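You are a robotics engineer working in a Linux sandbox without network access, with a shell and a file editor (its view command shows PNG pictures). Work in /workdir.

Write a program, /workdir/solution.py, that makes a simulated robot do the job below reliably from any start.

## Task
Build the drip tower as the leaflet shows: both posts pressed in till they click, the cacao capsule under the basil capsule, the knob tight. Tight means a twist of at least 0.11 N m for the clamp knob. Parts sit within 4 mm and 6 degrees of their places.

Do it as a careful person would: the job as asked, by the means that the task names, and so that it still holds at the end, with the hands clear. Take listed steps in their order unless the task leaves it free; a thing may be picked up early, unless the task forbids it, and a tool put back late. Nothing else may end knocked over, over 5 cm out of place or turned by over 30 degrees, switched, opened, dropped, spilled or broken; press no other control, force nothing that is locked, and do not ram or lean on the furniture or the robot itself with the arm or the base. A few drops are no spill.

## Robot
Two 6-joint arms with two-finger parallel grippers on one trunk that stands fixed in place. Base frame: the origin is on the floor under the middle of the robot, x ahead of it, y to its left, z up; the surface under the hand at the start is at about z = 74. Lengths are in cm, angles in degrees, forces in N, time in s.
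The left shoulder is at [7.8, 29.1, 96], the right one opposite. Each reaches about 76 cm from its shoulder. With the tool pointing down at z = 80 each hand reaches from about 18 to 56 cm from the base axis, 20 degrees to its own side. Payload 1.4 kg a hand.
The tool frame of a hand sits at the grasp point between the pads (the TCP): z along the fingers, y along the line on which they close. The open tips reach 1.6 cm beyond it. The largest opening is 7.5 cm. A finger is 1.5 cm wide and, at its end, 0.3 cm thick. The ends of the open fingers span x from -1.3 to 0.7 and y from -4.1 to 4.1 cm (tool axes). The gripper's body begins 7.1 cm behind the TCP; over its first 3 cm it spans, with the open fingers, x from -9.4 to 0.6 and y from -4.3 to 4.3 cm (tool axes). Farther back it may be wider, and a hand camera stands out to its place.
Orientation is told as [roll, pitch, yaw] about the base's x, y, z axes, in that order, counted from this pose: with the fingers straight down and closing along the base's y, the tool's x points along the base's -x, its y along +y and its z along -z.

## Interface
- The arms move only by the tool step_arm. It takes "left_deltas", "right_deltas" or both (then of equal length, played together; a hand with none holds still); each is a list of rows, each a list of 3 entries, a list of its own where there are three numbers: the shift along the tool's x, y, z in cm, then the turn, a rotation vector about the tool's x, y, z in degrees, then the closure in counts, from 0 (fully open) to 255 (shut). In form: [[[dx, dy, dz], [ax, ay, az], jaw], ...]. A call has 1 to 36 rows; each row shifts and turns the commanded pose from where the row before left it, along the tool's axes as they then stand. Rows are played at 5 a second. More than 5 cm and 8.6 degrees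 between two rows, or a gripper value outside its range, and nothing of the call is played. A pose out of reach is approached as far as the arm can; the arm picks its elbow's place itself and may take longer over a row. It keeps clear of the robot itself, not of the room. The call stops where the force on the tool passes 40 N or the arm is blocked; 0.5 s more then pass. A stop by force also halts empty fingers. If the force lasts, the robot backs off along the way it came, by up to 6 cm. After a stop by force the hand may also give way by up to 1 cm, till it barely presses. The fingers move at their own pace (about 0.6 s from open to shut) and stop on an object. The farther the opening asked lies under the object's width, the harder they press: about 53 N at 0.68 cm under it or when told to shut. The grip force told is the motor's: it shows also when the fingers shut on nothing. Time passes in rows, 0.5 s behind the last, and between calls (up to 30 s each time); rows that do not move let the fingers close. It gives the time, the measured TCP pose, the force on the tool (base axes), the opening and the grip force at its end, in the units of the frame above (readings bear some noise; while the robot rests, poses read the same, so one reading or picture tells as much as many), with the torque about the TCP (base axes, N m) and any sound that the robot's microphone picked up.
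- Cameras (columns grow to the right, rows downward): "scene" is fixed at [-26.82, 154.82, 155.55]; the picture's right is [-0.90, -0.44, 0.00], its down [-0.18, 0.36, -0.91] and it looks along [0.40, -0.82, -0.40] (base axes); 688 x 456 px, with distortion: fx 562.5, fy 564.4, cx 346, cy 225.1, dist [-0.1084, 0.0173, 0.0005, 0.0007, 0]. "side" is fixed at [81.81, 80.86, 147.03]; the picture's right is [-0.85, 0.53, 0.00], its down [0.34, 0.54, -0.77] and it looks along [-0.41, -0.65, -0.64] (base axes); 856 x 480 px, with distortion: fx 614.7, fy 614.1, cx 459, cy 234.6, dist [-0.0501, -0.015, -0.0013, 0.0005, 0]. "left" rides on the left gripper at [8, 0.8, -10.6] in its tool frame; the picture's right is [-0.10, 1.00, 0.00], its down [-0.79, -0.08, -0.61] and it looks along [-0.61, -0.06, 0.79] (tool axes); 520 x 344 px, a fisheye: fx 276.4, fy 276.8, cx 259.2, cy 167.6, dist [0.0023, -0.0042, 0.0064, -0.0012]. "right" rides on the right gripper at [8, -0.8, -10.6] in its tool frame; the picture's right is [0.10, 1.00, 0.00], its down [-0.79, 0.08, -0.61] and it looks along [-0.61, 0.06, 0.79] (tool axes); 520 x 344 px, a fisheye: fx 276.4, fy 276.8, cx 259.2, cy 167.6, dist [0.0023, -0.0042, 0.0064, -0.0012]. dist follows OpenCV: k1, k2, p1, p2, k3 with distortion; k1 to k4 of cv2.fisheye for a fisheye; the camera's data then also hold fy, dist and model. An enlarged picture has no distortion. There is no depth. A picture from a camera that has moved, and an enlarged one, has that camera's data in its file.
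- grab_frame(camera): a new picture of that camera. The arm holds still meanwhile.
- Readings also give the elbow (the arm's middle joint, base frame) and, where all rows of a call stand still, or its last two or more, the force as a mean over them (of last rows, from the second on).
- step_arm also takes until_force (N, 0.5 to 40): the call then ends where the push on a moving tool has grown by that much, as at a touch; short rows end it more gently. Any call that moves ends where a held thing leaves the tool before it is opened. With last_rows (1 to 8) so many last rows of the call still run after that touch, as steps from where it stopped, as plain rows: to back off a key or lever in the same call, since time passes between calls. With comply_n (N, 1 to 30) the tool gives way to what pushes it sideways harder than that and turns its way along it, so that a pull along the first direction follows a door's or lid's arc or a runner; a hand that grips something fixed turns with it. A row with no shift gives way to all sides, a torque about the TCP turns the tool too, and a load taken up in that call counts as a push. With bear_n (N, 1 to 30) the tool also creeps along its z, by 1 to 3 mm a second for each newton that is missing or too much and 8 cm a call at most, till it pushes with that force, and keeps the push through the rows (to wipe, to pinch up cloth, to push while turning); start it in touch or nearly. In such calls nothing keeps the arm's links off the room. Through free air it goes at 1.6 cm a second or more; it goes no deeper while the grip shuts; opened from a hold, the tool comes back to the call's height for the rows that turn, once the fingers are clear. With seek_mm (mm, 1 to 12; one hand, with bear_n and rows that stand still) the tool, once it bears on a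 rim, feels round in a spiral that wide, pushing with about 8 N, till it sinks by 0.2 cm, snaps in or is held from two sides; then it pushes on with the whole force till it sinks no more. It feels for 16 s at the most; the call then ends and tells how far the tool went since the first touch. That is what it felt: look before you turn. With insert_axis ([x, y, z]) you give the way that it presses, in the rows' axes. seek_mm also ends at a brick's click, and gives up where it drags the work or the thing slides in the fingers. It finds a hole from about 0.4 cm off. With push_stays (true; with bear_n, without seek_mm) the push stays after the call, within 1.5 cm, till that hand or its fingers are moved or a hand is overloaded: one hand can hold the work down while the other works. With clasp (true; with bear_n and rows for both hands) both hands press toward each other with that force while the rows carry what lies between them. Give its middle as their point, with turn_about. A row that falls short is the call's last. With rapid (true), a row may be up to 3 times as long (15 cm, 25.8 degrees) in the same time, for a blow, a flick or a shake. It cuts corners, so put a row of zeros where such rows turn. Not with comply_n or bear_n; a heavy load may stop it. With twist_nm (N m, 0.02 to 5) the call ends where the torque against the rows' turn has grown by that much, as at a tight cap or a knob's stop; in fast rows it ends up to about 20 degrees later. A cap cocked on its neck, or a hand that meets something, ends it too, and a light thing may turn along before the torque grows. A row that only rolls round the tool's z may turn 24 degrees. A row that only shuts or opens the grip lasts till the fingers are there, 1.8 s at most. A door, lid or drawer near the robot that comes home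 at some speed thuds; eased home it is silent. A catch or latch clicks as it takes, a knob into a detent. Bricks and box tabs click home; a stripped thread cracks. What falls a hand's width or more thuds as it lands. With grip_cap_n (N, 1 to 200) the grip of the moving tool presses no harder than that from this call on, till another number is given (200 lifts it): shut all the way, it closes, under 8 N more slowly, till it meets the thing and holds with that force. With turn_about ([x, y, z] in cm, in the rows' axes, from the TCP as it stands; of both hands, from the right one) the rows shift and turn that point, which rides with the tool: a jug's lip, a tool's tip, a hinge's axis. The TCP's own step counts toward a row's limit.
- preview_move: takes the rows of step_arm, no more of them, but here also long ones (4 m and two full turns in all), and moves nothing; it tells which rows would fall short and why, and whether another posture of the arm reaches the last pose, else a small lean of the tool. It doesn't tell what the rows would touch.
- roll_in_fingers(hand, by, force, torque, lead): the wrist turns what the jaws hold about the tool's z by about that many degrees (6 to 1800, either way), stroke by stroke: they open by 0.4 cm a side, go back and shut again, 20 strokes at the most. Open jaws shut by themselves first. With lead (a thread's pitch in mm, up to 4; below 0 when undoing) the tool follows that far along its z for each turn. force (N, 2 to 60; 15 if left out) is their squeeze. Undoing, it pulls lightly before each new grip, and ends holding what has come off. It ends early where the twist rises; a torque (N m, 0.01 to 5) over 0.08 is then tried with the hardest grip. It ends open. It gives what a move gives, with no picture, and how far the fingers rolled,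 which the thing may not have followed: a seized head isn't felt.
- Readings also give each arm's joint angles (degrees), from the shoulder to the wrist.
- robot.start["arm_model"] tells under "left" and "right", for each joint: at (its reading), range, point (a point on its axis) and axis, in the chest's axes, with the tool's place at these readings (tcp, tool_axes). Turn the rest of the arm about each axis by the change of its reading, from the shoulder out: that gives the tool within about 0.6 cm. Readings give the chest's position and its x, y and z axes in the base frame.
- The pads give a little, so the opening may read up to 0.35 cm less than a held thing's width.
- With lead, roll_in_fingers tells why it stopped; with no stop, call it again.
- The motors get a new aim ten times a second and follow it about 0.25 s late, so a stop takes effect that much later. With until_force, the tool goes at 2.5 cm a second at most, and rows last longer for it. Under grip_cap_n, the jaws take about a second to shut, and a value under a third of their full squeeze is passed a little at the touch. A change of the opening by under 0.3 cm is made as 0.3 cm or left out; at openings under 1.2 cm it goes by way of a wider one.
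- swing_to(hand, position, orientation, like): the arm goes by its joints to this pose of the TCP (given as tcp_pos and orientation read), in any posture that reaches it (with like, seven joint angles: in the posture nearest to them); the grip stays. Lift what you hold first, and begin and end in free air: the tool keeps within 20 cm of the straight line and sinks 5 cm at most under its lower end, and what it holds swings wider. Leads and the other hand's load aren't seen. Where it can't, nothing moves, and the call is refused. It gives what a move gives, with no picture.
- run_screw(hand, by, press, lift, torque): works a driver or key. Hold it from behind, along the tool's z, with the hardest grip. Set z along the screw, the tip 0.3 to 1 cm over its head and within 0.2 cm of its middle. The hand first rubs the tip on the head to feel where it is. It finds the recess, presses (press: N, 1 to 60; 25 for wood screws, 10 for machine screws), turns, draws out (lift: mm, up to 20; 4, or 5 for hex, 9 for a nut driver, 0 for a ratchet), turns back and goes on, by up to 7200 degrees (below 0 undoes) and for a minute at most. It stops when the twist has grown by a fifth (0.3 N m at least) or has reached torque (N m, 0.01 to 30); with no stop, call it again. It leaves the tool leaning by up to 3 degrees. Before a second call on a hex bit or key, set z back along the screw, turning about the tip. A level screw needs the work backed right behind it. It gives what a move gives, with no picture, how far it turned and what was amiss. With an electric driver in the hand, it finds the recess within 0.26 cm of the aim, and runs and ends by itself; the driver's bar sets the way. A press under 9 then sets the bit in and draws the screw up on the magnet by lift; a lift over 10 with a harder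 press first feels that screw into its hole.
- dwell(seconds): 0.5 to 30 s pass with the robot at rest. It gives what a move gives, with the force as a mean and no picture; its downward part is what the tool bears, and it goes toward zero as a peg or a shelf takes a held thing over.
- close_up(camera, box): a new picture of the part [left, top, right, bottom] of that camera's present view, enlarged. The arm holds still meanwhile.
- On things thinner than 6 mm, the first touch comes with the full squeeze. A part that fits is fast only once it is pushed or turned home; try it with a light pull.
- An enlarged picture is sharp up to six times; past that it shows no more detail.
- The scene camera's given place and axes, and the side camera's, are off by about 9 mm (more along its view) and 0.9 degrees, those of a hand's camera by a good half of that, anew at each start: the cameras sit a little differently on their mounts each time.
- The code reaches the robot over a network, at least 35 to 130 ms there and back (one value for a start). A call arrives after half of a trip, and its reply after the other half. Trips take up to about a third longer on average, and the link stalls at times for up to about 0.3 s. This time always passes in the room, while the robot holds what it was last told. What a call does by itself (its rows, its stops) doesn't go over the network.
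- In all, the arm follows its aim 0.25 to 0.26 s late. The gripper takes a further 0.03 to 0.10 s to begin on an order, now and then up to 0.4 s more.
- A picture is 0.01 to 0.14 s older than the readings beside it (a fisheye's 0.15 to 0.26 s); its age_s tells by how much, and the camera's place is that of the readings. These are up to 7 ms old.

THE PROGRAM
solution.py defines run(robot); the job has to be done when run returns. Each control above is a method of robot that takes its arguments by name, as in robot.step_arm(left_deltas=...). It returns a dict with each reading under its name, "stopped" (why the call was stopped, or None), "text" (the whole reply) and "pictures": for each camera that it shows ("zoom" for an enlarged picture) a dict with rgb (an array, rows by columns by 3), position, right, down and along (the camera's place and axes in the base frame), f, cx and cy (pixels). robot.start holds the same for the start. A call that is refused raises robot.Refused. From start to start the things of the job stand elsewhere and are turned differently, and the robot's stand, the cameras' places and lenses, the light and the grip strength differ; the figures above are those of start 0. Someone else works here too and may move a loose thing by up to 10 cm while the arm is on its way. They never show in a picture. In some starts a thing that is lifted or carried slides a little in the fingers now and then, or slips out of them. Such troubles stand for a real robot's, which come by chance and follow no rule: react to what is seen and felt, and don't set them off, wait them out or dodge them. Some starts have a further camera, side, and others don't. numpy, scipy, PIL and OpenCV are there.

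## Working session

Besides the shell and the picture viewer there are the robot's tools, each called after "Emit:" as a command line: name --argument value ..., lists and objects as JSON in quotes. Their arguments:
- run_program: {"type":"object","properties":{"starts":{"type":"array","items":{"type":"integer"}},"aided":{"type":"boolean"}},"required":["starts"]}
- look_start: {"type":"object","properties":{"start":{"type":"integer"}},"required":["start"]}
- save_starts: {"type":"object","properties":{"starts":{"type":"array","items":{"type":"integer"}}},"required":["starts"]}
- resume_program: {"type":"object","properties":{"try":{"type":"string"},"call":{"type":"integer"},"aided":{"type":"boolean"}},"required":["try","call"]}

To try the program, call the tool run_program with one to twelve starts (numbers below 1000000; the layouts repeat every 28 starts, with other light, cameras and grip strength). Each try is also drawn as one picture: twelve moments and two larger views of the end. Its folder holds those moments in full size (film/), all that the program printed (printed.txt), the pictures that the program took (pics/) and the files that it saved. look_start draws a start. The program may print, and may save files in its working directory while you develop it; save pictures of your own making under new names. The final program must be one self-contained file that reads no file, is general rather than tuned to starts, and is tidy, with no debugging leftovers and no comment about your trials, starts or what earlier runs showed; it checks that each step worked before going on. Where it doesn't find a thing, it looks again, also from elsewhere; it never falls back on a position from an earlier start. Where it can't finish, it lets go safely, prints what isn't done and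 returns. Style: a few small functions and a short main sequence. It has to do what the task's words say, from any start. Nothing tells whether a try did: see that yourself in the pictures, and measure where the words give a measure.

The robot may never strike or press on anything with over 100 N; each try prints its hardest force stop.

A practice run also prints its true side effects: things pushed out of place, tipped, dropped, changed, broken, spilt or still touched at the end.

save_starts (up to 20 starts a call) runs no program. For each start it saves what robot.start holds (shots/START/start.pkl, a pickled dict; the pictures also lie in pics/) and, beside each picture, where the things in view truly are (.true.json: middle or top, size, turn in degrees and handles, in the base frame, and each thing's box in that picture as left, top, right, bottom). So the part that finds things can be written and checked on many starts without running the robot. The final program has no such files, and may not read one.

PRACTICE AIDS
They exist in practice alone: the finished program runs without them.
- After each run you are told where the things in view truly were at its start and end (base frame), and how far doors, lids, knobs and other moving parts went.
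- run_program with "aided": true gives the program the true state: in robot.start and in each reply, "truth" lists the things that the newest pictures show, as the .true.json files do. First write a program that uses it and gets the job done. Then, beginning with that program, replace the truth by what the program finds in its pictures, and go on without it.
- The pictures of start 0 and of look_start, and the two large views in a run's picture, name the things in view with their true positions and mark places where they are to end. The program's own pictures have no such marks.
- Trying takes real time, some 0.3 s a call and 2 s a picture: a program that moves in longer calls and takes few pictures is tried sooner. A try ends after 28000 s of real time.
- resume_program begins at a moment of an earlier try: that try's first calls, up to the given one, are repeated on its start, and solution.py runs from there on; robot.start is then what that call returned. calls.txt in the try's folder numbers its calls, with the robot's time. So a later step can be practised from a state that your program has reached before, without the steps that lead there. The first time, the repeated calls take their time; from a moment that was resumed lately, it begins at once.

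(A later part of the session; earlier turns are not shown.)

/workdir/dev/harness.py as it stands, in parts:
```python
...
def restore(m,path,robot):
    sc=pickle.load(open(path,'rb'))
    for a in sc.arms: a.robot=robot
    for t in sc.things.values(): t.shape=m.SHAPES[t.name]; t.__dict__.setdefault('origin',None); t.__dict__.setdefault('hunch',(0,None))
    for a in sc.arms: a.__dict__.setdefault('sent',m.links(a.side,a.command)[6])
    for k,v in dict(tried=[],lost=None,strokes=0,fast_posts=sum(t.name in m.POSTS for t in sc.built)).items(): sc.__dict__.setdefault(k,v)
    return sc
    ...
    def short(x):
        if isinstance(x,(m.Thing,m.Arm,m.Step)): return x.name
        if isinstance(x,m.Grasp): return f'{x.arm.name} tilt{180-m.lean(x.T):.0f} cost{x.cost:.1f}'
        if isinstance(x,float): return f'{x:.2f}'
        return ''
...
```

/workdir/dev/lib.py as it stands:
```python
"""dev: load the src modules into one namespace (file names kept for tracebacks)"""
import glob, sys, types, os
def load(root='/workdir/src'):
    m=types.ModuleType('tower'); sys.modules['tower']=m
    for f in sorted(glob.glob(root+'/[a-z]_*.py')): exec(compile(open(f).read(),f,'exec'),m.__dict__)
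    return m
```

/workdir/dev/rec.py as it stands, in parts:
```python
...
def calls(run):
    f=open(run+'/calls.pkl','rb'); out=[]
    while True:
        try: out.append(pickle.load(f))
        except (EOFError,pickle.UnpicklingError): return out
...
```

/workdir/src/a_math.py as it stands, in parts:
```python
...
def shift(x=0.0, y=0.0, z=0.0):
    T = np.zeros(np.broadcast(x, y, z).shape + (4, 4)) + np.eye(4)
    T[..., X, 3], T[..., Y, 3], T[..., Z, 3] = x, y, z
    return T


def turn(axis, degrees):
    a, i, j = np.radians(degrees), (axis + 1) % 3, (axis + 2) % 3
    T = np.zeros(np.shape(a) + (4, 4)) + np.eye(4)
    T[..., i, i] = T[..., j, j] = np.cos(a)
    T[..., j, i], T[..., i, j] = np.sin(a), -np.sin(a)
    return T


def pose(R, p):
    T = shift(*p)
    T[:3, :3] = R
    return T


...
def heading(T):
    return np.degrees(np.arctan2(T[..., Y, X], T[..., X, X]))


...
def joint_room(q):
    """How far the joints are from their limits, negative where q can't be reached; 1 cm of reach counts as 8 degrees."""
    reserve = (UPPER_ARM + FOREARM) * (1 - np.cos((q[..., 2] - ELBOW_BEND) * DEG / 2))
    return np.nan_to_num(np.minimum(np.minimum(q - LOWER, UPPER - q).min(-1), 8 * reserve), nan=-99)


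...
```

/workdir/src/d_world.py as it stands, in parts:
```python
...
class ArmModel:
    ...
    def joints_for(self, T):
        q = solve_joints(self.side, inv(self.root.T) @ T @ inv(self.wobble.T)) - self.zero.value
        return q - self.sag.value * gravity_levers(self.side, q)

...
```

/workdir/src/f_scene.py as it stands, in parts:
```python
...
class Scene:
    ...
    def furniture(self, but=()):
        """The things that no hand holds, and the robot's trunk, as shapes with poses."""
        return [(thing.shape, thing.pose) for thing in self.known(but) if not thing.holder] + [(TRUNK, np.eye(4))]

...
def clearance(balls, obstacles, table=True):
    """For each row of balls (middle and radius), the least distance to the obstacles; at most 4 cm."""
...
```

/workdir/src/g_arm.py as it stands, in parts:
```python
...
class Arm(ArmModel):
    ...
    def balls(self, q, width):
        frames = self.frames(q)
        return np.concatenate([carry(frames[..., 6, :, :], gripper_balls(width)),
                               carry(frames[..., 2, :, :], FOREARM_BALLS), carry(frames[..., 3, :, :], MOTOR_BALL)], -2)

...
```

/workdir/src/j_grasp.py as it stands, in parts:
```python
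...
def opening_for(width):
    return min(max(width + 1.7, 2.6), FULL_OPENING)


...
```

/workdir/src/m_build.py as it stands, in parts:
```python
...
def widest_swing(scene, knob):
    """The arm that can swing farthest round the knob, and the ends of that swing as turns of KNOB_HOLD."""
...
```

```bash
cd /workdir/dev; ./lg 043_start164 775 850; echo ======; grep -n "no free way" ../runs/043_start163/log.txt | head; ./lg 043_start163 755 880 | grep -v -E "push|drop |wiggle"; ls ../runs/043_start164/ck* | tail -12; ls ../runs/043_start163/ck* | tail -14
```

```text
 776 look left post:.94/46 knob:.92/30 arm:.89/45 arm:.89/66
 777 look right post:.89/27 knob:.96/38 arm:.87/80
 781 push [.16 .09 .2 -.08 .27 .09] F [-4.5, -3.1, -1.9] w 3.06 z 103.77 foot [42.22 -1.91 100.87] lean .6
 781 lowered to .04 [.09 -.05] true [41.4, -1.5, 102.1] yaw-36.0 tilt0 z[100.8, 103.4]
 781 let_go right
 786 look left post:.96/44 knob:.78/50 arm:.83/47 arm:.91/60
 787 look right post:1.02/17 knob:.81/50 arm:.89/72
 787 seated clamp knob True [-.05 .03 .77] lean 1.8 yaw 135.2 z 100.90 true [41.4, -1.5, 102.1] yaw-36.0 tilt0 z[100.8, 103.4]
 788 advance clamp knob
 788 screw_tight clamp knob
 792 look left knob:.00/0
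 795 look left knob:.00/0
 799 !! Trouble row 1 steps farther than a row can; nothing moved
 799 clear_hands
 800 let_go left 4.71
 806 advance clamp knob
 806 screw_tight clamp knob
 809 look left knob:.00/0
 812 look left knob:.00/0
 816 !! Trouble row 1 steps farther than a row can; nothing moved
 816 clear_hands
 817 let_go left 4.60
 823 advance clamp knob
 823 screw_tight clamp knob
 826 look left knob:.00/0
 829 look left knob:.00/0
 833 !! Trouble row 1 steps farther than a row can; nothing moved
 833 clear_hands
 834 let_go left 4.62
 840 advance clamp knob
 840 screw_tight clamp knob
 843 look left knob:.00/0
 846 look left knob:.00/0
 850 !! Trouble row 1 steps farther than a row can; nothing moved
 850 clear_hands
======
352: 727    !! Trouble there is no free way for the right arm
 757 look left arm:.91/146 base:.89/57
 760 look left arm:.84/148 base:.92/47
 767 look left arm:.84/114 base:.89/50 post:1.02/14
 767 held w 1.68 f 52.3 [-.05 -.1 -.11 -.05 -.36 .36]
 767 insert left large ring arm
 770 line_up left large ring arm
 772 look left post:.89/25 arm:.74/66
 773 look right post:.77/68 arm:.90/67
 776 look left post:.76/19 arm:.75/67
 777 look right post:.85/58 arm:.89/70
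 785 lowered to -.04 [.04 .01] true [37.7, -3.8, 99.3] yaw-172.0 tilt0 z[98.4, 100.1]
 785 let_go left 1.70
 790 look left post:.87/28 arm:.89/135
 791 look right post:.89/39 arm:.89/131 spre:.83/60
 791 seated large ring arm True [-.04 . .08] lean 1.7 yaw -.4 z 98.60 true [37.7, -3.8, 99.2] yaw-172.0 tilt2 z[98.1, 100.2]
 792 advance large ring arm
 792 advance clamp knob
 792 take clamp knob right tilt35 cost2.3
 796 look right knob:.80/49
 799 look right knob:.89/49
 806 look right knob:.99/38
 806 held w 3.08 f 31.1 [-.31 .02 -.09 .34 .4 .42]
 806 insert right clamp knob
 809 line_up right clamp knob
 811 look left post:.97/19 knob:.99/25 arm:.84/75
 812 look right post:.86/29 knob:.96/40 arm:.88/78
 817 look left post:.97/19 knob:.97/25 arm:.82/75
 818 look right post:.92/23 knob:.96/40 arm:.83/83
 824 look left post:.96/19 knob:.98/25 arm:.81/75
 825 look right post:.92/23 knob:.97/40 arm:.85/83
 829 lowered to .11 [.03 -.01] true [43.0, -3.1, 102.1] yaw167.0 tilt0 z[100.8, 103.5]
 829 let_go right
 834 look left post:.97/12 knob:.97/32 arm:.80/75
 835 look right post:1.02/13 knob:.85/49 arm:.82/77
 835 seated clamp knob True [-.01 -.01 .82] lean .5 yaw -149.6 z 100.91 true [43.0, -3.0, 102.1] yaw167.0 tilt0 z[100.8, 103.4]
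 836 advance clamp knob
 836 screw_tight clamp knob
 840 look right knob:.83/50 arm:.86/47
 843 look right knob:.86/48 arm:.90/42
 849 swing 58->-64 False [-.08 .04 -.07 -.14 -.07 .41] [-.23, -.06, .05] true [43.0, -3.1, 102.1] yaw46.0 tilt0 z[100.8, 103.4]
 855 swing 58->-64 False [.01 .03 -.11 -.24 . .84] [-.27, .02, .06] true [43.0, -3.1, 102.1] yaw-75.0 tilt0 z[100.8, 103.4]
 861 swing 58->-64 False [-.02 .08 -.02 -.14 -.18 .6] [-.34, .1, .06] true [43.0, -3.1, 102.0] yaw163.0 tilt0 z[100.7, 103.3]
 867 swing 58->-64 False [-.04 .03 -.04 -.16 .13 .41] [-.16, -.11, .06] true [43.0, -3.1, 102.0] yaw42.0 tilt0 z[100.7, 103.3]
 873 swing 58->-64 False [-. .01 -.19 -.6 .08 .59] [-.24, -.05, .03] true [43.0, -3.1, 101.9] yaw-79.0 tilt0 z[100.6, 103.2]
 879 swing 58->-64 False [.01 .07 .02 -.29 -.21 .96] [-.13, -.04, .06] true [43.0, -3.1, 101.9] yaw160.0 tilt0 z[100.6, 103.2]
../runs/043_start164/ck_704_1112.6.pkl
../runs/043_start164/ck_720_1147.5.pkl
../runs/043_start164/ck_737_1179.8.pkl
../runs/043_start164/ck_788_1244.3.pkl
../runs/043_start164/ck_806_1303.3.pkl
../runs/043_start164/ck_823_1359.3.pkl
../runs/043_start164/ck_840_1415.7.pkl
../runs/043_start164/ck_857_1472.1.pkl
../runs/043_start164/ck_874_1528.5.pkl
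../runs/043_start164/ck_891_1584.7.pkl
../runs/043_start164/ck_908_1641.2.pkl
../runs/043_start164/ck_94_76.1.pkl
../runs/043_start163/ck_498_770.8.pkl
../runs/043_start163/ck_544_835.1.pkl
../runs/043_start163/ck_588_893.3.pkl
../runs/043_start163/ck_633_952.3.pkl
../runs/043_start163/ck_680_1010.7.pkl
../runs/043_start163/ck_700_1048.4.pkl
../runs/043_start163/ck_727_1091.8.pkl
../runs/043_start163/ck_729_1095.7.pkl
../runs/043_start163/ck_737_1117.0.pkl
../runs/043_start163/ck_754_1139.6.pkl
../runs/043_start163/ck_792_1189.4.pkl
../runs/043_start163/ck_836_1249.8.pkl
../runs/043_start163/ck_94_68.7.pkl
../runs/043_start163/ck_972_1604.0.pkl
```

```bash
cd /workdir/dev; export OMP_NUM_THREADS=1 OPENBLAS_NUM_THREADS=1; cat > t50.py <<'E'
import lib,harness,numpy as np,sys
m=lib.load('/workdir/src')
sc=harness.restore(m,'/workdir/runs/043_start164/ck_788_1244.3.pkl',None)
k=sc[m.KNOB]; print(k.pose, np.linalg.svd(k.pose[:3,:3])[1])
arm,lo,hi=m.widest_swing(sc,k); print(arm.name,lo,hi,m.heading(k.pose))
for a in sc.arms:
    angles=np.arange(-150,151,2)-m.heading(k.pose)
    q=a.joints_for(k.pose@m.turn(2,angles)@m.KNOB_HOLD); u=m.joint_room(q)>8
    print(a.name,''.join('x' if x else '.' for x in u))
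    u[u]=m.clearance(a.balls(q[u],m.opening_for(3)),sc.furniture([k]))>.3
    print(a.name,''.join('x' if x else '.' for x in u))
for d in (7,2.5,.9,0):
    print(d,arm.joints_for(k.pose@m.turn(2,(lo+hi)/2)@m.KNOB_HOLD@m.shift(z=-d)))
E
python t50.py; cat ../src/i_look.py | sed -n 1,75p;  ./lg 043_start163 680 756 | grep -v -E "push|drop |wiggle"
```

```text
[[  0.65   0.76  -0.03  42.17]
 [ -0.76   0.65   0.02  -1.86]
 [  0.03   0.01   1.   100.9 ]
 [  0.     0.     0.     1.  ]] [1. 1. 1.]
left -58.50497593946283 73.49502406053716 -49.49502406053717
left .....................xxxxxxxxxxxxxxxxxxxxxxxxxxxxxxxxxxxxxxxxxxxxxxxxxxxxxxxxxxxxxxxxxxx...............................................................
left .....................xxxxxxxxxxxxxxxxxxxxxxxxxxxxxxxxxxxxxxxxxxxxxxxxxxxxxxxxxxxxxxxxxxx...............................................................
right ...............................................................xxxxxxxxxxxxxxxxxxxxxxxxxxxxxxxxxxxxxxxxxxxxxxxxxxxxxxxxxxxxxxx.........................
right ...............................................................xxxxxxxxxxxxxxxxxxxxxxxxxxxxxxxxxxxxxxxxxxxxxxxxxxxxxxxxxxxxxxx.........................
7 [43.04 -1.31 91.23 39.2  91.1   3.78]
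2.5 [43.03  4.6  92.16 32.31 91.1   3.77]
0.9 [43.03  6.92 92.07 30.08 91.1   3.77]
0 [43.03  8.27 91.91 28.87 91.1   3.77]


# ---------------------------------------------------------------- close looks

class Lost(Trouble):
    """A thing is not where it was seen last."""

    def __init__(self, thing):
        super().__init__(f'the {thing.name} is not where it was')
        self.thing = thing


def zoom(arm, point, radius):
    """A view enlarged to a ball round the point."""
    seen = apply(inv(arm.camera), point)
    centre = arm.lens.pixels(seen)
    half = np.clip(1.15 * radius / norm(seen) * arm.lens.focal[0], 55, 170)
    centre = centre.clip(half + 1, arm.lens.size - half - 1)
    return arm.snap(np.r_[centre - half, centre + half])


def look(arm, point, radius, things, thorough=False):
    """Corrects the estimate by a close look at the things and whatever else is round the point. Returns the fits."""
    scene, picture = arm.scene, zoom(arm, point, radius).picture
    near = [thing for thing in scene.known(things) if norm(thing.middle - point) < radius + thing.shape.bounds[1] + 3]
    for _ in range(2):
        fits = scene.watch(arm, picture, things + near, things * thorough)
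        if mean_score(fits.values()) > SEEN:
            break
        scene.belief.loosen(arm.wobble, 4 * arm.WOBBLE)
    return fits


def is_seen(thing, fit):
    return fit.score > max(.64 * USUAL_SCORE.get(thing.name, .95), SEEN)


def viewpoint(arm, point, things, avoid=(), tilt=35, ranges=(9, 13, 19)):
    """A free pose from which the arm sees the things round the point, across the lines of sight in avoid."""
    scene = arm.scene
    azimuths, tilts, distances = (a.ravel() for a in np.meshgrid(np.arange(-150, 151, 10), np.arange(-5, 66, 10), ranges))
    tools = shift(*point) @ pointing(azimuths, tilts) @ shift((distances - 9) / 2, 0, -distances)
    q, eyes = arm.joints_for(tools), apply(tools, arm.mount.T[None, :3, 3])[:, 0]
    sights = (point - eyes) / norm(point - eyes, axis=1, keepdims=True)
    costs = ((tilts - tilt) / 30) ** 2 + distances / 10 + norm((q - arm.q) * TRAVEL, axis=1) / 100
    costs += sum(3 * (sights @ line / norm(line)) ** 4 for line in avoid)
    usable = np.flatnonzero(joint_room(q) > 6)
    usable = usable[arm.room(q[usable], scene.obstacles(arm)) > 3]
    if not len(usable):
        raise Trouble(f'the {arm.name} arm finds no place to look from')
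    usable = usable[np.argsort(costs[usable])[:40]]
    screens = [(shape, T, -.05) for shape, T in scene.obstacles(arm)]
    for thing in things:
        points = apply(thing.pose, thing.shape.points)
        points = points[np.argsort(norm(points - point, axis=1))[:50]]
        costs[usable] += [4 * hidden(points, eye, screens).mean() for eye in eyes[usable]]
    return tools[usable[np.argmin(costs[usable])]]


def nearest_arm(scene, point):
    return min(scene.arms, key=lambda arm: bool(arm.held) * 100 + norm(arm.root.T[:2, 3] - point[:2]))


def views_round(arm, thing, point):
    """Whole and enlarged views of the table round the point where a thing was, from three places."""
    views, sights, arm.opening = [], [], FULL_OPENING
    arm.other.park()
    for _ in range(3):
        arm.travel(viewpoint(arm, point, [thing], sights, tilt=10, ranges=(15, 20, 26)))
        views += [arm.snap(), zoom(arm, point, 12), zoom(arm, point, 6)]
        sights.append(point - arm.camera[:3, 3])
    return views


def check_neighbours(scene, views):
 680 advance drip spreader
 680 advance large ring arm
 680 set_aside large ring arm
 680 pull_nearer large ring arm
 684 look right arm:.87/120
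 699 look right arm:.89/157 rack:.72/21
 700 advance large ring arm
 700 set_aside large ring arm
 700 take large ring arm right tilt45 cost6.6
 703 look right arm:.87/159
 706 look right arm:.91/145
 713 look right arm:.87/131
 713 held w .76 f 51.7 [-.04 .14 .22 -.22 .34 -.4]
 713 put_down right
 717 look right arm:.89/127
 721 lowered to .14 [-.04 .21] true [38.7, 18.5, 74.8] yaw149.0 tilt1 z[74.0, 75.7]
 721 let_go right .76
 726 look right arm:.86/153
 727 advance large ring arm
 727 take large ring arm left tilt45 cost4.6
 727 !! Trouble there is no free way for the right arm
 727 clear_hands
 729 advance large ring arm
 729 take large ring arm left tilt45 cost7.6
 734 look left arm:.04/165 base:.98/59 rack:.87/48
 735 look left arm:.17/172 base:.96/71 rack:.93/70
 735 !! Lost the large ring arm is not where it was
 735 clear_hands
 737 advance large ring arm
 737 search large ring arm
 737 search_round large ring arm
 753 missing [] leaning []
 754 advance large ring arm
 754 take large ring arm left tilt45 cost4.5
```

```bash
cd /workdir; for n in 840 841 845 848; do cat runs/042_start164/pics/${n}_zoom.json | tr -d ' \n'; echo; done; cat dev/rec.py; ls runs/043_start164 | grep -v ck_; sed -n 1,45p src/e_vision.py
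```

```text
{"position":[29.66,20.13,111.1],"right":[0.8681,0.4908,0.0753],"down":[-0.1977,0.2024,0.9592],"along":[0.4554,-0.8475,0.2728],"f":989.9,"cx":327.5,"cy":699.0,"age_s":0.236}
{"position":[29.68,-14.44,113.2],"right":[-0.7453,0.6654,-0.0421],"down":[0.198,0.2812,0.939],"along":[0.6367,0.6915,-0.3413],"f":825.2,"cx":242.5,"cy":515.5,"age_s":0.174}
{"position":[26.09,14.5,118.8],"right":[0.7021,0.7103,0.0493],"down":[-0.0024,-0.067,0.9978],"along":[0.7121,-0.7006,-0.0453],"f":1038.2,"cx":364.5,"cy":735.6,"age_s":0.221}
{"position":[28.4,12.39,115.84],"right":[0.7049,0.7078,0.0444],"down":[0.0017,-0.0642,0.998],"along":[0.7093,-0.7035,-0.0464],"f":1032.4,"cx":381.6,"cy":734.4,"age_s":0.236}
"""dev: recorder / replayer of robot replies"""
import pickle, cv2, numpy as np, time, os
def pack(r):
    r=dict(r)
    if r.get('pictures'): r['pictures']={k:{**p,'rgb':cv2.imencode('.png',p['rgb'],[cv2.IMWRITE_PNG_COMPRESSION,1])[1]} for k,p in r['pictures'].items()}
    return r
def unpack(r):
    r=dict(r)
    if r.get('pictures'): r['pictures']={k:{**p,'rgb':cv2.imdecode(p['rgb'],1)} for k,p in r['pictures'].items()}
    return r
class Recorder:
    def __init__(s,robot,path='calls.pkl'):
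        s.robot,s.start,s.Refused,s.n,s.last=robot,robot.start,robot.Refused,0,robot.start; s.f=open(path,'wb'); pickle.dump(('start',{},pack(robot.start)),s.f); s.truth={}; s.note(robot.start)
    def note(s,r):
        for t in r.get('truth') or []: s.truth[t['name']]=t
    def __getattr__(s,name):
        if name.startswith('_'): raise AttributeError(name)
        def call(**kw):
            r=getattr(s.robot,name)(**kw); s.n+=1; s.last=r; s.note(r); pickle.dump((name,kw,pack(r)),s.f); s.f.flush(); return r
        return call
def calls(run):
    f=open(run+'/calls.pkl','rb'); out=[]
    while True:
        try: out.append(pickle.load(f))
        except (EOFError,pickle.UnpicklingError): return out
class End(BaseException): pass
class Replay:
    class Refused(Exception): pass
    def __init__(s,run,n=0,stop=10**9):
        s.log=calls(run); s.start=s.last=unpack(s.log[0][2]); s.n=n; s.stop=min(stop,len(s.log)-1); s.truth={}; s.note(s.start)
    note=Recorder.note
    def __getattr__(s,name):
        if name.startswith('_'): raise AttributeError(name)
        def call(**kw):
            if s.n>=s.stop: raise End('end')
            s.n+=1; k,a,r=s.log[s.n]
            if k!=name: raise End(f'diverged at {s.n}: {k} recorded, {name} asked')
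            s.last=unpack(r); s.note(r); return s.last
        return call
calls.pkl
calls.txt
end.pkl
film
film.png
log.txt
looks.pkl
pics
printed.txt
solution.py
src


# ---------------------------------------------------------------- fitting edges to pictures

class Picture:
    def __init__(self, rgb, focal, centre, fisheye=None):
        self.rgb, self.focal, self.centre, self.fisheye = rgb, np.array(focal), np.array(centre), fisheye
        self.size = np.array(rgb.shape[1::-1])

    def pixels(self, points):
        """Where points in the camera's frame show."""
        flat, depth = points[..., :2], points[..., 2:]
        if self.fisheye is None:
            return flat / np.maximum(depth, 1e-3) * self.focal + self.centre
        radius = norm(flat, axis=-1, keepdims=True) + 1e-9
        angle = np.arctan2(radius, depth)
        return flat / radius * angle * np.polyval([*self.fisheye[3::-1], 1], angle ** 2) * self.focal + self.centre

    def shows(self, pixels, border=3):
        return ((pixels > border) & (pixels < self.size - 1 - border)).all(-1)

    def mask(self, solids, T):
        """An image that is 0 on and near the border and the solids at pose T, and 1 elsewhere."""
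        mask = np.ones(self.size[::-1], np.uint8)
        for solid in solids:
            points = apply(T, solid.vertices)
            if points[:, Z].min() > 0:
                cv2.fillConvexPoly(mask, cv2.convexHull(self.pixels(points).clip(-3000, 3000).astype(np.int32)), 0)
        return cv2.erode(mask, np.ones((9, 9), np.uint8), borderValue=0)

    @cached_property
    def half(self):
        return Picture(cv2.pyrDown(self.rgb), self.focal / 2, self.centre / 2, self.fisheye)

    @property
    @lru_cache(20)
    def smooth(self):
        return cv2.GaussianBlur(self.rgb.astype(np.float32), (0, 0), .7)

    @property
    @lru_cache(8)
    def field(self):
        return edge_field(cv2.GaussianBlur(self.smooth, (0, 0), .8))

    def sample(self, pixels):
```

```bash
cd /workdir/dev; cat > t51.py <<'E'
import rec,numpy as np,sys
np.set_printoptions(precision=2,suppress=True,linewidth=200)
L=rec.calls('/workdir/runs/'+sys.argv[1])
for i in range(int(sys.argv[2]),int(sys.argv[3])):
    n,k,r=L[i]
    side=[s for s in('left','right') if s+'_deltas' in k]
    d=k[side[0]+'_deltas'] if side else []
    print(i,n,side,len(d),np.sum([x[0] for x in d],0) if d else '',np.sum([x[1] for x in d],0) if d else '',r.get('t'),r.get('stopped'))
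    if 'left_tcp_pos' in r: print('    L',r['left_tcp_pos'],r['left_orientation'],r['left_joint angles'] if 'left_joint angles' in r else '','R',r['right_tcp_pos'])
    import re
    e=[l for l in r['text'].split('\n') if not re.match(r'(t:|left|right|chest|stops so far)',l)]
    if e and n=='step_arm': print('    ',e)
E
python t51.py 043_start164 782 806
```

```text
782 step_arm ['right'] 1 [-0.49  0.02 -0.32] [ 0.14 -1.17 -0.28] 1237.5 None
    L [37.42, 38.49, 114.53] [-0.7, -29.3, -3.4] [-18.3, 7.4, 0.0, 58.2, 87.2, 78.9, -19.2] R [41.31, -2.79, 103.12]
783 step_arm ['right'] 2 [0. 0. 0.] [0. 0. 0.] 1238.8 None
    L [37.44, 38.49, 114.57] [-0.7, -29.3, -3.4] [-18.3, 7.4, 0.0, 58.2, 87.2, 78.9, -19.2] R [41.22, -2.9, 103.07]
784 step_arm ['right'] 10 [ 0.47  0.41 -7.  ] [ 0.03  0.13 -0.08] 1241.5 None
    L [37.44, 38.49, 114.57] [-0.7, -29.3, -3.4] [-18.3, 7.4, 0.0, 58.2, 87.2, 78.9, -19.2] R [38.06, -5.43, 108.51]
785 dwell [] 0   1242.6 None
    L [37.44, 38.49, 114.57] [-0.7, -29.3, -3.4] [-18.3, 7.4, 0.0, 58.2, 87.2, 78.9, -19.2] R [38.07, -5.44, 108.5]
786 close_up [] 0   None None
787 close_up [] 0   None None
788 dwell [] 0   1244.3 None
    L [37.44, 38.49, 114.57] [-0.7, -29.3, -3.4] [-18.3, 7.4, 0.0, 58.2, 87.2, 78.9, -19.2] R [38.07, -5.44, 108.5]
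789 step_arm ['right'] 19 [ 19.27 -40.93  -1.8 ] [29.05 14.38 63.8 ] 1248.7 None
    L [37.45, 38.48, 114.58] [-0.7, -29.3, -3.5] [-18.3, 7.4, 0.0, 58.2, 87.2, 78.9, -19.2] R [29.47, -45.84, 101.69]
790 step_arm ['left'] 5 [-3.24 -3.94  9.55] [-10.69 -12.71 -14.72] 1250.4 None
    L [45.58, 34.74, 108.01] [-0.2, -41.4, 14.1] [-5.2, 2.3, 0.0, 86.4, 50.3, 95.6, 6.7] R [29.48, -45.83, 101.69]
791 dwell [] 0   1251.5 None
    L [45.58, 34.74, 107.98] [-0.3, -41.3, 14.1] [-5.3, 2.3, 0.0, 86.3, 50.4, 95.5, 6.7] R [29.47, -45.83, 101.69]
792 close_up [] 0   None None
793 step_arm ['left'] 4 [ 0.28 -0.03  4.46] [ 0.   -0.06 -0.01] 1253.2 None
    L [48.26, 35.36, 104.94] [-0.4, -41.9, 14.4] [-5.8, 6.4, 0.0, 89.2, 42.8, 95.4, 6.4] R [29.47, -45.83, 101.69]
794 dwell [] 0   1254.3 None
    L [48.25, 35.37, 104.94] [-0.4, -41.9, 14.4] [-5.8, 6.4, 0.0, 89.2, 42.8, 95.4, 6.4] R [29.47, -45.83, 101.69]
795 close_up [] 0   None None
796 step_arm ['left'] 36 [  2.47 -15.67  -2.6 ] [18.36 -2.54 12.45] 1262.4 None
    L [45.77, 19.62, 105.52] [-7.2, -45.1, -2.4] [14.2, -0.1, 0.0, 96.9, 37.7, 91.2, 8.4] R [29.46, -45.83, 101.68]
797 step_arm ['left'] 36 [ -1.56 -18.73   3.23] [21.8  -3.16 14.76] 1270.2 None
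    L [42.3, 0.75, 107.04] [-13.8, -50.7, -23.0] [37.1, 7.3, 0.0, 89.5, 31.2, 87.2, 8.9] R [29.45, -45.83, 101.67]
798 step_arm ['left'] 12 [-0.94 -3.7   1.6 ] [ 4.67 -0.69  3.25] 1273.3 None
    L [41.61, -3.3, 107.36] [-14.7, -52.3, -27.7] [40.9, 10.9, 0.0, 85.8, 29.7, 85.8, 8.0] R [29.45, -45.83, 101.67]
799 step_arm ['left'] 12 [ 2.98  0.11 -0.42] [-3.38  2.73  5.35] 1276.4 None
    L [40.05, -2.21, 105.12] [-4.4, -50.4, -36.9] [43.2, 8.5, 0.0, 91.4, 29.6, 90.4, 4.0] R [29.44, -45.83, 101.67]
800 dwell [] 0   1278.2 None
    L [40.04, -2.22, 105.09] [-4.4, -50.4, -36.9] [43.2, 8.6, 0.0, 91.4, 29.6, 90.5, 4.0] R [29.44, -45.83, 101.67]
801 step_arm ['left'] 36 [ 2.2  29.1  -1.65] [-30.51   5.45 -27.92] 1286.0 None
    L [47.49, 26.32, 103.15] [-2.9, -43.2, 2.7] [5.5, 2.5, 0.0, 98.3, 35.9, 92.8, 6.0] R [29.43, -45.82, 101.67]
802 step_arm ['left'] 14 [-2.22  8.42  2.43] [-9.26  1.59 -8.6 ] 1289.5 None
    L [49.82, 35.21, 102.72] [-1.4, -41.3, 14.2] [-5.9, 9.7, 0.0, 90.3, 38.8, 94.1, 6.3] R [29.43, -45.82, 101.67]
803 step_arm ['left'] 2 [0. 0. 0.] [0. 0. 0.] 1290.8 None
    L [49.82, 35.34, 102.66] [-1.5, -41.3, 14.5] [-6.0, 9.7, 0.0, 90.4, 38.8, 94.2, 6.4] R [29.43, -45.83, 101.67]
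804 step_arm ['left'] 36 [ 0.61 28.31 -6.72] [-31.55   5.29 -29.06] 1298.6 None
    L [29.66, 56.31, 108.12] [6.7, -37.3, 51.8] [-43.4, -2.9, 0.0, 89.3, 57.4, 101.7, 6.9] R [29.42, -45.83, 101.67]
805 step_arm ['left'] 12 [-2.13  7.23  0.69] [-8.08  1.3  -7.37] 1301.7 None
    L [24.41, 61.64, 109.79] [8.8, -37.0, 61.4] [-54.7, 1.3, 0.0, 81.2, 61.5, 102.8, 5.5] R [29.42, -45.82, 101.67]
```

```bash
cd /workdir/dev; python t51.py 043_start164 690 782 | grep -A2 "'left'\]" | grep -v '^--' | grep -v -E "^[0-9]+ (dwell|close|step_arm \['right)" | cut -c1-250; ./lg 043_start164 690 780 | grep -v -E "push|wiggle"
```

```text
706 step_arm ['left'] 24 [  3.37 -21.73  34.98] [-2.54 21.02 -5.66] 1123.8 None
    L [21.72, -9.11, 84.57] [-1.4, -34.7, -71.7] [66.9, 20.2, 0.0, 117.0, 8.3, 85.8, -4.0] R [29.35, -45.92, 101.77]
709 step_arm ['left'] 4 [ 0.26 -0.16  4.44] [ 0.02 -0.07 -0.03] 1126.4 None
    L [21.98, -10.52, 81.73] [-1.7, -34.5, -71.6] [67.2, 26.6, 0.0, 115.3, 3.9, 85.8, -3.6] R [29.35, -45.92, 101.76]
712 step_arm ['left'] 7 [ 0.3  -0.22  2.99] [-0.18 -0.03  0.03] 1128.8 None
    L [21.98, -10.53, 81.74] [-1.7, -34.5, -71.6] [67.2, 26.6, 0.0, 115.3, 3.9, 85.8, -3.6] R [29.34, -45.92, 101.76]
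713 step_arm ['left'] 14 [ 0.8  -0.32  3.92] [-0.18 -0.05  0.02] 1130.4 None
    L [21.98, -10.53, 81.74] [-1.7, -34.5, -71.6] [67.2, 26.6, 0.0, 115.3, 3.9, 85.8, -3.6] R [29.34, -45.92, 101.76]
714 step_arm ['left'] 2 [0. 0. 0.] [0. 0. 0.] 1134.1 None
    L [21.93, -10.56, 81.74] [-1.5, -34.5, -71.6] [67.4, 26.6, 0.0, 115.2, 3.9, 86.1, -3.4] R [29.34, -45.92, 101.76]
715 step_arm ['left'] 2 [0. 0. 0.] [0. 0. 0.] 1135.1 None
    L [21.93, -10.56, 81.74] [-1.5, -34.5, -71.6] [67.4, 26.6, 0.0, 115.2, 3.9, 86.1, -3.4] R [29.34, -45.92, 101.76]
717 step_arm ['left'] 11 [-1.15  0.66 -8.29] [ 0.3   0.09 -0.06] 1139.6 None
    L [21.57, -7.0, 88.9] [-1.4, -34.4, -71.6] [65.8, 11.8, 0.0, 116.8, 17.3, 85.4, -4.8] R [29.33, -45.92, 101.75]
718 step_arm ['left'] 2 [0. 0. 0.] [0. 0. 0.] 1140.9 None
    L [21.52, -6.91, 88.92] [-1.9, -34.2, -71.6] [65.6, 11.8, 0.0, 116.7, 17.6, 84.7, -5.0] R [29.33, -45.92, 101.75]
719 step_arm ['left'] 20 [ -1.5    0.77 -14.92] [0.31 0.36 0.04] 1145.8 None
    L [20.47, 0.36, 102.1] [-2.2, -33.9, -71.6] [61.1, -7.8, 0.0, 106.1, 48.6, 81.9, -8.8] R [29.32, -45.92, 101.75]
721 step_arm ['left'] 24 [  9.89  52.94 -10.21] [-47.41  18.03 -92.58] 1153.0 None
    L [28.99, 51.77, 109.8] [1.2, -22.7, 31.9] [-43.7, 4.2, 0.0, 72.8, 80.5, 86.7, -10.8] R [29.32, -45.92, 101.74]
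738 step_arm ['left'] 1 [0. 0. 0.] [0. 0. 0.] 1180.8 None
    L [29.02, 51.81, 109.82] [1.2, -22.7, 32.0] [-43.7, 4.3, 0.0, 72.6, 80.5, 86.7, -10.8] R [21.73, -15.78, 90.77]
754 step_arm ['left'] 18 [-16.6  -38.61  -4.13] [ 45.94 -14.14  77.7 ] 1207.4 None
    L [37.4, 38.49, 114.48] [-0.8, -29.2, -3.4] [-18.3, 7.4, 0.0, 58.3, 87.2, 78.9, -19.2] R [41.23, -2.71, 104.54]
 690 look right post:.99/11 arm:.68/65
 697 lowered to -.03 [-.02 .02] true [36.1, -1.0, 99.3] yaw175.0 tilt0 z[98.4, 100.1]
 697 let_go right 1.70
 702 look left post:.88/40 arm:.88/141 spre:.89/65
 703 look right post:.85/38 arm:.87/154 arm:1.01/26
 703 seated large ring arm True [-. -.02 .09] lean 1.8 yaw .3 z 98.61 true [36.1, -1.1, 99.2] yaw175.0 tilt2 z[98.1, 100.2]
 704 advance large ring arm
 704 advance clamp knob
 704 take clamp knob left tilt30 cost2.2
 708 look left knob:.86/51
 711 look left knob:.79/50
 715 !! Lost the clamp knob is not where it was
 715 clear_hands
 716 let_go left .00
 720 advance clamp knob
 720 search clamp knob
 720 search_round clamp knob
 736 missing [] leaning []
 737 advance clamp knob
 737 take clamp knob right tilt35 cost3.1
 741 look right knob:.81/50
 744 look right knob:.85/48
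 751 look right knob:.96/38
 751 held w 3.06 f 26.4 [.01 .15 .03 .55 .07 .2]
 751 insert right clamp knob
 754 line_up right clamp knob
 756 look left post:.94/59 knob:.93/30 arm:.91/46 arm:.89/66
 757 look right post:.84/32 knob:.96/38 arm:.88/88
 761 drop [.1 -.01 -.57] x 4 -> [-. -.08 .12]
 763 look left post:.93/41 knob:.86/30 arm:.89/45 arm:.89/66
 764 look right post:.92/27 knob:.96/38 arm:.87/84
 766 drop [.05 -.19 .2] x 2 -> [.07 .01 -.05]
 768 look left post:.92/43 knob:.88/30 arm:.88/45 arm:.90/66
 769 look right post:.93/27 knob:.96/38 arm:.87/86
 770 drop [.1 .02 -.07] x 1 -> [.02 .05 -.04]
 772 look left post:.94/43 knob:.86/30 arm:.86/45 arm:.89/66
 773 look right post:.89/27 knob:.96/38 arm:.86/80
 774 drop [.06 -.05 .02] x 1 -> [.03 -.03 .09]
 776 look left post:.94/46 knob:.92/30 arm:.89/45 arm:.89/66
 777 look right post:.89/27 knob:.96/38 arm:.87/80
```

```bash
cd /workdir/dev; python - <<'E'
import rec
L=rec.calls('/workdir/runs/043_start164')
for i in (709,712,713):
    print(i,L[i][1]); print(L[i][2]['text']); print([k for k in L[i][2]])
E
python t51.py 043_start163 700 760 | grep -A2 "step_arm" | grep -v '^--' | grep -v -E "^[0-9]+ (dwell|close)" | cut -c1-250
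```

```text
709 {'left_deltas': [[[0.06, -0.03, 0.89], [0.0, 0.0, -0.01], 95], [[0.08, -0.05, 1.33], [0.01, -0.02, -0.01], 95], [[0.07, -0.04, 1.32], [0.01, -0.03, -0.01], 95], [[0.05, -0.04, 0.9], [0.0, -0.02, -0.0], 95]]}
t: 1126.4
left_tcp_pos: [21.98, -10.52, 81.73]
left_orientation: [-1.7, -34.5, -71.6]
left_wrist_force: [-0.3, 2.2, 0.6]
left_moment: [0.01, 0.02, -0.03]
left_gripper_width: 4.71
left_finger_force: 0.1
left_joint angles: [67.2, 26.6, 0.0, 115.3, 3.9, 85.8, -3.6]
left_elbow: [11.28, 17.29, 119.58]
left hand out of reach, approached as far as the arm can: row 3 (row 3: the arm would meet the robot's body; short by 0.4 cm and 0.0 degrees)
right_tcp_pos: [29.35, -45.92, 101.76]
right_orientation: [0.5, -16.9, -27.2]
right_wrist_force: [0.0, 0.6, 0.6]
right_moment: [-0.03, 0.05, -0.02]
right_gripper_width: 3.39
right_finger_force: 0.0
right_joint angles: [-34.8, -3.1, 0.0, 98.4, 68.0, 87.3, -7.3]
right_elbow: [6.49, -30.3, 122.4]
left joints allow a turn about the tool's z of: [0.0, 0.0]
chest position: [0.01, -0.0, 96.0]
chest axes: [[1.0, 0.0, 0.0], [0.0, 1.0, 0.0], [0.0, 0.0, 1.0]]
['stopped', 'text', 't', 'left_tcp_pos', 'left_orientation', 'left_wrist_force', 'left_moment', 'left_gripper_width', 'left_finger_force', 'left_joint angles', 'left_elbow', 'left hand out of reach, approached as far as the arm can', 'right_tcp_pos', 'right_orientation', 'right_wrist_force', 'right_moment', 'right_gripper_width', 'right_finger_force', 'right_joint angles', 'right_elbow', "left joints allow a turn about the tool's z of", 'chest position', 'chest axes', 'truth', 'pictures']
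712 {'left_deltas': [[[0.04, -0.02, 0.31], [-0.02, 0.01, -0.0], 95], [[0.04, -0.03, 0.4], [-0.02, -0.0, 0.0], 95], [[0.05, -0.04, 0.51], [-0.03, -0.01, 0.01], 95], [[0.05, -0.04, 0.55], [-0.04, -0.01, 0.0], 95], [[0.05, -0.03, 0.51], [-0.03, -0.01, 0.01], 95], [[0.04, -0.03, 0.4], [-0.02, -0.01, 0.0], 95], [[0.03, -0.03, 0.31], [-0.02, -0.0, 0.01], 95]]}
t: 1128.8
left_tcp_pos: [21.98, -10.53, 81.74]
left_orientation: [-1.7, -34.5, -71.6]
left_wrist_force: [-0.1, 1.7, -0.1]
left_moment: [0.06, 0.01, -0.04]
left_gripper_width: 4.71
left_finger_force: 0.1
left_joint angles: [67.2, 26.6, 0.0, 115.3, 3.9, 85.8, -3.6]
left_elbow: [11.28, 17.29, 119.58]
left hand out of reach, approached as far as the arm can: row 2 (row 2: the arm would meet the robot's body; short by 0.4 cm and 0.0 degrees)
right_tcp_pos: [29.34, -45.92, 101.76]
right_orientation: [0.5, -16.9, -27.2]
right_wrist_force: [-0.1, -0.4, 0.7]
right_moment: [-0.02, 0.03, 0.01]
right_gripper_width: 3.39
right_finger_force: 0.1
right_joint angles: [-34.8, -3.1, 0.0, 98.4, 68.0, 87.3, -7.3]
right_elbow: [6.49, -30.3, 122.4]
left joints allow a turn about the tool's z of: [0.0, 0.0]
chest position: [0.01, -0.0, 96.0]
chest axes: [[1.0, 0.0, 0.0], [0.0, 1.0, 0.0], [0.0, 0.0, 1.0]]
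['stopped', 'text', 't', 'left_tcp_pos', 'left_orientation', 'left_wrist_force', 'left_moment', 'left_gripper_width', 'left_finger_force', 'left_joint angles', 'left_elbow', 'left hand out of reach, approached as far as the arm can', 'right_tcp_pos', 'right_orientation', 'right_wrist_force', 'right_moment', 'right_gripper_width', 'right_finger_force', 'right_joint angles', 'right_elbow', "left joints allow a turn about the tool's z of", 'chest position', 'chest axes', 'truth', 'pictures']
713 {'left_deltas': [[[0.05, -0.01, 0.2], [-0.01, 0.01, -0.0], 95], [[0.04, -0.02, 0.22], [-0.01, -0.0, -0.0], 95], [[0.05, -0.02, 0.24], [-0.01, -0.01, 0.0], 95], [[0.06, -0.02, 0.28], [-0.02, -0.0, 0.0], 95], [[0.06, -0.03, 0.32], [-0.01, -0.01, 0.0], 95], [[0.07, -0.03, 0.34], [-0.02, -0.0, 0.01], 95], [[0.08, -0.03, 0.36], [-0.01, -0.01, -0.0], 95], [[0.07, -0.03, 0.36], [-0.02, -0.01, 0.0], 95], [[0.07, -0.02, 0.35], [-0.01, -0.0, 0.0], 95], [[0.06, -0.03, 0.31], [-0.02, -0.01, 0.01], 95], [[0.06, -0.02, 0.28], [-0.01, -0.0, -0.0], 95], [[0.05, -0.02, 0.24], [-0.01, -0.01, -0.0], 95], [[0.04, -0.02, 0.22], [-0.01, 0.0, 0.0], 95], [[0.04, -0.02, 0.2], [-0.01, -0.0, 0.0], 95]]}
t: 1130.4
left_tcp_pos: [21.98, -10.53, 81.74]
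left_orientation: [-1.7, -34.5, -71.6]
left_wrist_force: [-0.5, 0.2, 0.0]
left_moment: [0.05, 0.0, -0.01]
left_gripper_width: 4.71
left_finger_force: 0.0
left_joint angles: [67.2, 26.6, 0.0, 115.3, 3.9, 85.8, -3.6]
left_elbow: [11.28, 17.29, 119.58]
left hand out of reach, approached as far as the arm can: row 5 (row 5: the arm would meet the robot's body; short by 0.3 cm and 0.0 degrees)
right_tcp_pos: [29.34, -45.92, 101.76]
right_orientation: [0.5, -16.9, -27.2]
right_wrist_force: [1.6, 0.8, -0.7]
right_moment: [-0.04, -0.01, 0.0]
right_gripper_width: 3.39
right_finger_force: 0.0
right_joint angles: [-34.8, -3.1, 0.0, 98.4, 68.0, 87.3, -7.3]
right_elbow: [6.49, -30.3, 122.4]
left joints allow a turn about the tool's z of: [0.0, 0.0]
chest position: [0.01, -0.0, 96.0]
chest axes: [[1.0, 0.0, 0.0], [0.0, 1.0, 0.0], [0.0, 0.0, 1.0]]
['stopped', 'text', 't', 'left_tcp_pos', 'left_orientation', 'left_wrist_force', 'left_moment', 'left_gripper_width', 'left_finger_force', 'left_joint angles', 'left_elbow', 'left hand out of reach, approached as far as the arm can', 'right_tcp_pos', 'right_orientation', 'right_wrist_force', 'right_moment', 'right_gripper_width', 'right_finger_force', 'right_joint angles', 'right_elbow', "left joints allow a turn about the tool's z of", 'chest position', 'chest axes', 'truth', 'pictures']
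701 step_arm ['right'] 35 [ 0.27 13.76  1.63] [ -24.85   20.75 -119.89] 1056.5 None
    L [29.41, 45.83, 101.56] [-0.9, -16.5, 29.6] [-34.7, -2.8, 0.0, 98.6, 67.8, 87.7, -4.9] R [59.3, -6.23, 80.18]
704 step_arm ['right'] 4 [-0.15  0.11  4.53] [-0.63 -0.33 -0.55] 1059.0 None
    L [29.41, 45.83, 101.57] [-0.9, -16.5, 29.6] [-34.7, -2.8, 0.0, 98.6, 67.8, 87.7, -4.9] R [60.96, -3.59, 76.8]
707 step_arm ['right'] 4 [-0.17 -0.04  1.71] [-0.16  0.1  -0.02] 1061.5 None
    L [29.41, 45.83, 101.57] [-0.9, -16.5, 29.6] [-34.7, -2.8, 0.0, 98.6, 67.8, 87.7, -4.9] R [61.93, -2.56, 75.84]
708 step_arm ['right'] 4 [0.15 0.11 0.96] [ 0.09  0.01 -0.11] 1062.8 None
    L [29.41, 45.83, 101.57] [-0.9, -16.5, 29.6] [-34.7, -2.8, 0.0, 98.6, 67.8, 87.7, -4.9] R [62.1, -2.02, 74.94]
709 step_arm ['right'] 2 [0. 0. 0.] [0. 0. 0.] 1065.1 None
    L [29.4, 45.83, 101.57] [-0.9, -16.5, 29.6] [-34.7, -2.8, 0.0, 98.6, 67.8, 87.7, -4.9] R [62.18, -1.95, 74.95]
710 step_arm ['right'] 2 [0. 0. 0.] [0. 0. 0.] 1066.0 None
    L [29.4, 45.83, 101.57] [-0.9, -16.5, 29.6] [-34.7, -2.8, 0.0, 98.6, 67.8, 87.7, -4.9] R [62.23, -1.91, 74.98]
711 step_arm ['right'] 4 [-1.44  0.06 -1.33] [ 0.18 -0.49 -0.06] 1067.4 None
    L [29.4, 45.83, 101.57] [-0.9, -16.5, 29.6] [-34.7, -2.8, 0.0, 98.6, 67.8, 87.7, -4.9] R [61.7, -2.04, 75.72]
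714 step_arm ['right'] 36 [-14.97  32.18   3.89] [-48.74 -13.85 -57.83] 1076.5 None
    L [29.4, 45.83, 101.57] [-0.9, -16.5, 29.6] [-34.7, -2.9, 0.0, 98.6, 67.8, 87.7, -4.9] R [35.28, 17.2, 81.93]
715 step_arm ['right'] 2 [2.01 1.4  2.65] [-4.18 -2.01  2.18] 1077.5 None
    L [29.39, 45.84, 101.57] [-0.9, -16.5, 29.6] [-34.7, -2.9, 0.0, 98.6, 67.8, 87.7, -4.9] R [34.09, 16.72, 78.63]
718 step_arm ['right'] 5 [ 1.56 -0.1   1.54] [-0.31  0.14  0.15] 1080.6 None
    L [29.39, 45.83, 101.58] [-0.9, -16.5, 29.6] [-34.7, -2.9, 0.0, 98.6, 67.8, 87.7, -4.9] R [34.25, 16.62, 76.17]
719 step_arm ['right'] 3 [ 0.17 -0.26  0.42] [ 0.39 -0.43 -0.67] 1081.8 None
    L [29.39, 45.83, 101.58] [-0.9, -16.5, 29.6] [-34.7, -2.9, 0.0, 98.6, 67.8, 87.7, -4.9] R [34.23, 16.98, 75.74]
720 step_arm ['right'] 2 [ 0.19 -0.01  0.19] [0. 0. 0.] 1082.7 None
    L [29.39, 45.83, 101.58] [-0.9, -16.5, 29.6] [-34.7, -2.9, 0.0, 98.6, 67.8, 87.7, -4.9] R [34.37, 17.06, 75.75]
721 step_arm ['right'] 4 [0.52 0.52 0.4 ] [-0.92  0.22  1.33] 1084.1 None
    L [29.39, 45.83, 101.58] [-0.9, -16.5, 29.6] [-34.7, -2.9, 0.0, 98.6, 67.8, 87.7, -4.9] R [34.28, 17.12, 75.77]
722 step_arm ['right'] 2 [-0.54 -0.37 -0.44] [ 0.7  -0.1  -0.88] 1085.0 None
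    L [29.39, 45.83, 101.58] [-0.9, -16.5, 29.6] [-34.7, -2.9, 0.0, 98.6, 67.8, 87.7, -4.9] R [34.17, 17.11, 75.71]
723 step_arm ['right'] 2 [0. 0. 0.] [0. 0. 0.] 1087.0 None
    L [29.39, 45.83, 101.58] [-0.9, -16.5, 29.6] [-34.7, -2.9, 0.0, 98.6, 67.8, 87.7, -4.9] R [33.97, 16.87, 75.78]
724 step_arm ['right'] 10 [-0.09  0.63 -6.95] [-0.68 -0.49  0.93] 1089.6 None
    L [29.39, 45.83, 101.58] [-0.9, -16.5, 29.6] [-34.7, -2.9, 0.0, 98.6, 67.8, 87.7, -4.9] R [37.18, 13.21, 80.24]
730 step_arm ['right'] 36 [ 15.76  -5.41 -40.07] [59.38 24.64 89.34] 1104.1 None
    L [29.39, 45.82, 101.59] [-0.9, -16.6, 29.6] [-34.7, -2.9, 0.0, 98.6, 67.9, 87.7, -4.9] R [38.21, -34.2, 101.92]
731 step_arm ['right'] 11 [  8.92 -12.55  -3.15] [20.6   3.   46.32] 1106.8 None
    L [29.38, 45.82, 101.59] [-0.9, -16.6, 29.6] [-34.7, -2.9, 0.0, 98.6, 67.9, 87.6, -4.9] R [28.64, -46.56, 101.58]
732 step_arm ['left'] 16 [  3.66 -27.66  22.77] [ 30.73 -22.74  52.47] 1110.6 None
    L [36.03, 20.74, 80.0] [-2.6, -42.1, -29.6] [11.3, 7.8, 0.0, 153.1, -20.9, 75.3, -14.0] R [28.65, -46.55, 101.58]
738 step_arm ['left'] 7 [-0.89 -1.18 -9.65] [ -4.42  29.58 -10.02] 1119.0 None
    L [32.43, 21.58, 89.19] [-3.0, -11.6, -20.6] [16.1, 3.6, 0.0, 120.5, 44.6, 86.1, -4.5] R [28.63, -46.56, 101.57]
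743 step_arm ['left'] 21 [-1.86 -9.95 -0.69] [ -14.27    4.54 -110.43] 1125.1 None
    L [38.82, 14.81, 90.7] [4.1, -4.1, 89.2] [19.4, 22.6, 0.0, 93.6, 69.0, 92.5, 108.8] R [28.62, -46.56, 101.57]
748 step_arm ['left'] 36 [-1.18 16.05 -0.25] [  9.88   1.26 193.06] 1134.2 None
    L [40.66, 25.27, 89.58] [-5.6, -16.0, -101.7] [7.4, 24.7, 0.0, 92.7, 69.6, 74.6, -96.0] R [28.61, -46.56, 101.56]
749 step_arm ['left'] 2 [0.05 0.6  0.  ] [-0.2  -0.75  7.45] 1135.2 None
    L [41.23, 25.08, 89.52] [-3.0, -17.5, -109.2] [7.0, 24.6, 0.0, 92.9, 69.4, 73.6, -103.7] R [28.61, -46.56, 101.56]
755 step_arm ['left'] 18 [-4.37 -8.54 10.55] [-31.81 -18.65 -72.66] 1143.9 None
    L [35.68, 13.5, 79.85] [-2.1, -41.7, -32.1] [26.8, 12.1, 0.0, 148.4, -21.9, 84.4, -3.9] R [28.6, -46.56, 101.56]
758 step_arm ['left'] 4 [-0.27  0.11  4.51] [ 0.19 -0.11  0.05] 1146.4 None
    L [38.16, 11.77, 76.63] [-2.2, -41.7, -32.2] [27.6, 24.5, 0.0, 142.4, -28.4, 84.8, -3.4] R [28.6, -46.56, 101.56]
```

```bash
cd /workdir/dev; export OMP_NUM_THREADS=1 OPENBLAS_NUM_THREADS=1; ls -d ../runs/*/calls.pkl | wc -l; cat > t52.py <<'E'
import rec,glob,re,pickle,numpy as np,os
out=[];allq=[]
for f in sorted(glob.glob('/workdir/runs/*/calls.pkl')):
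    run=os.path.dirname(f)
    try: L=rec.calls(run)
    except Exception as e: print(run,e); continue
    for i,(n,k,r) in enumerate(L):
        for l in r.get('text','').split('\n'):
            if 'out of reach' in l or 'short by' in l:
                s=l.split()[0]
                out.append((run,i,l,r.get(s+'_tcp_pos'),r.get(s+'_orientation'),r.get(s+'_joint angles'),r.get(s+'_gripper_width')))
        if n=='step_arm' and 'left_tcp_pos' in r:
            for s in('left','right'):
                if s+'_deltas' in k: allq.append((s,r[s+'_tcp_pos'],r[s+'_orientation'],r[s+'_gripper_width'],'out of reach' in r['text'],run,i))
pickle.dump((out,allq),open('/workdir/tmp/short.pkl','wb'))
print(len(out),len(allq))
for o in out: print(o[0][14:],o[1],o[2].replace('hand out of reach, approached as far as the arm can','')[:130],o[3],o[5])
E
timeout 560 python t52.py | cut -c1-250 | tail -70
```

```text
110
6 53648
020_start1 90 left : row 2 (row 2: joint 4 at its end (1 is at the shoulder); short by 0.4 cm and 0.0 degrees) [45.74, -3.22, 103.35] [32.5, 53.8, 0.0, 16.7, 85.7, 54.8, -54.3]
021_start12 780 left : row 3 (row 3: the arm would meet the robot's body; short by 0.5 cm and 0.0 degrees) [25.72, 42.31, 77.9] [-31.3, 8.3, 0.0, 147.4, 9.9, 94.8, 14.6]
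043_start164 709 left : row 3 (row 3: the arm would meet the robot's body; short by 0.4 cm and 0.0 degrees) [21.98, -10.52, 81.73] [67.2, 26.6, 0.0, 115.3, 3.9, 85.8, -3.6]
043_start164 712 left : row 2 (row 2: the arm would meet the robot's body; short by 0.4 cm and 0.0 degrees) [21.98, -10.53, 81.74] [67.2, 26.6, 0.0, 115.3, 3.9, 85.8, -3.6]
043_start164 713 left : row 5 (row 5: the arm would meet the robot's body; short by 0.3 cm and 0.0 degrees) [21.98, -10.53, 81.74] [67.2, 26.6, 0.0, 115.3, 3.9, 85.8, -3.6]
043_start164 754 left : row 8 (row 8: joint 4 at its end (1 is at the shoulder); short by 1.0 cm and 2.0 degrees) [37.4, 38.49, 114.48] [-18.3, 7.4, 0.0, 58.3, 87.2, 78.9, -19.2]
```

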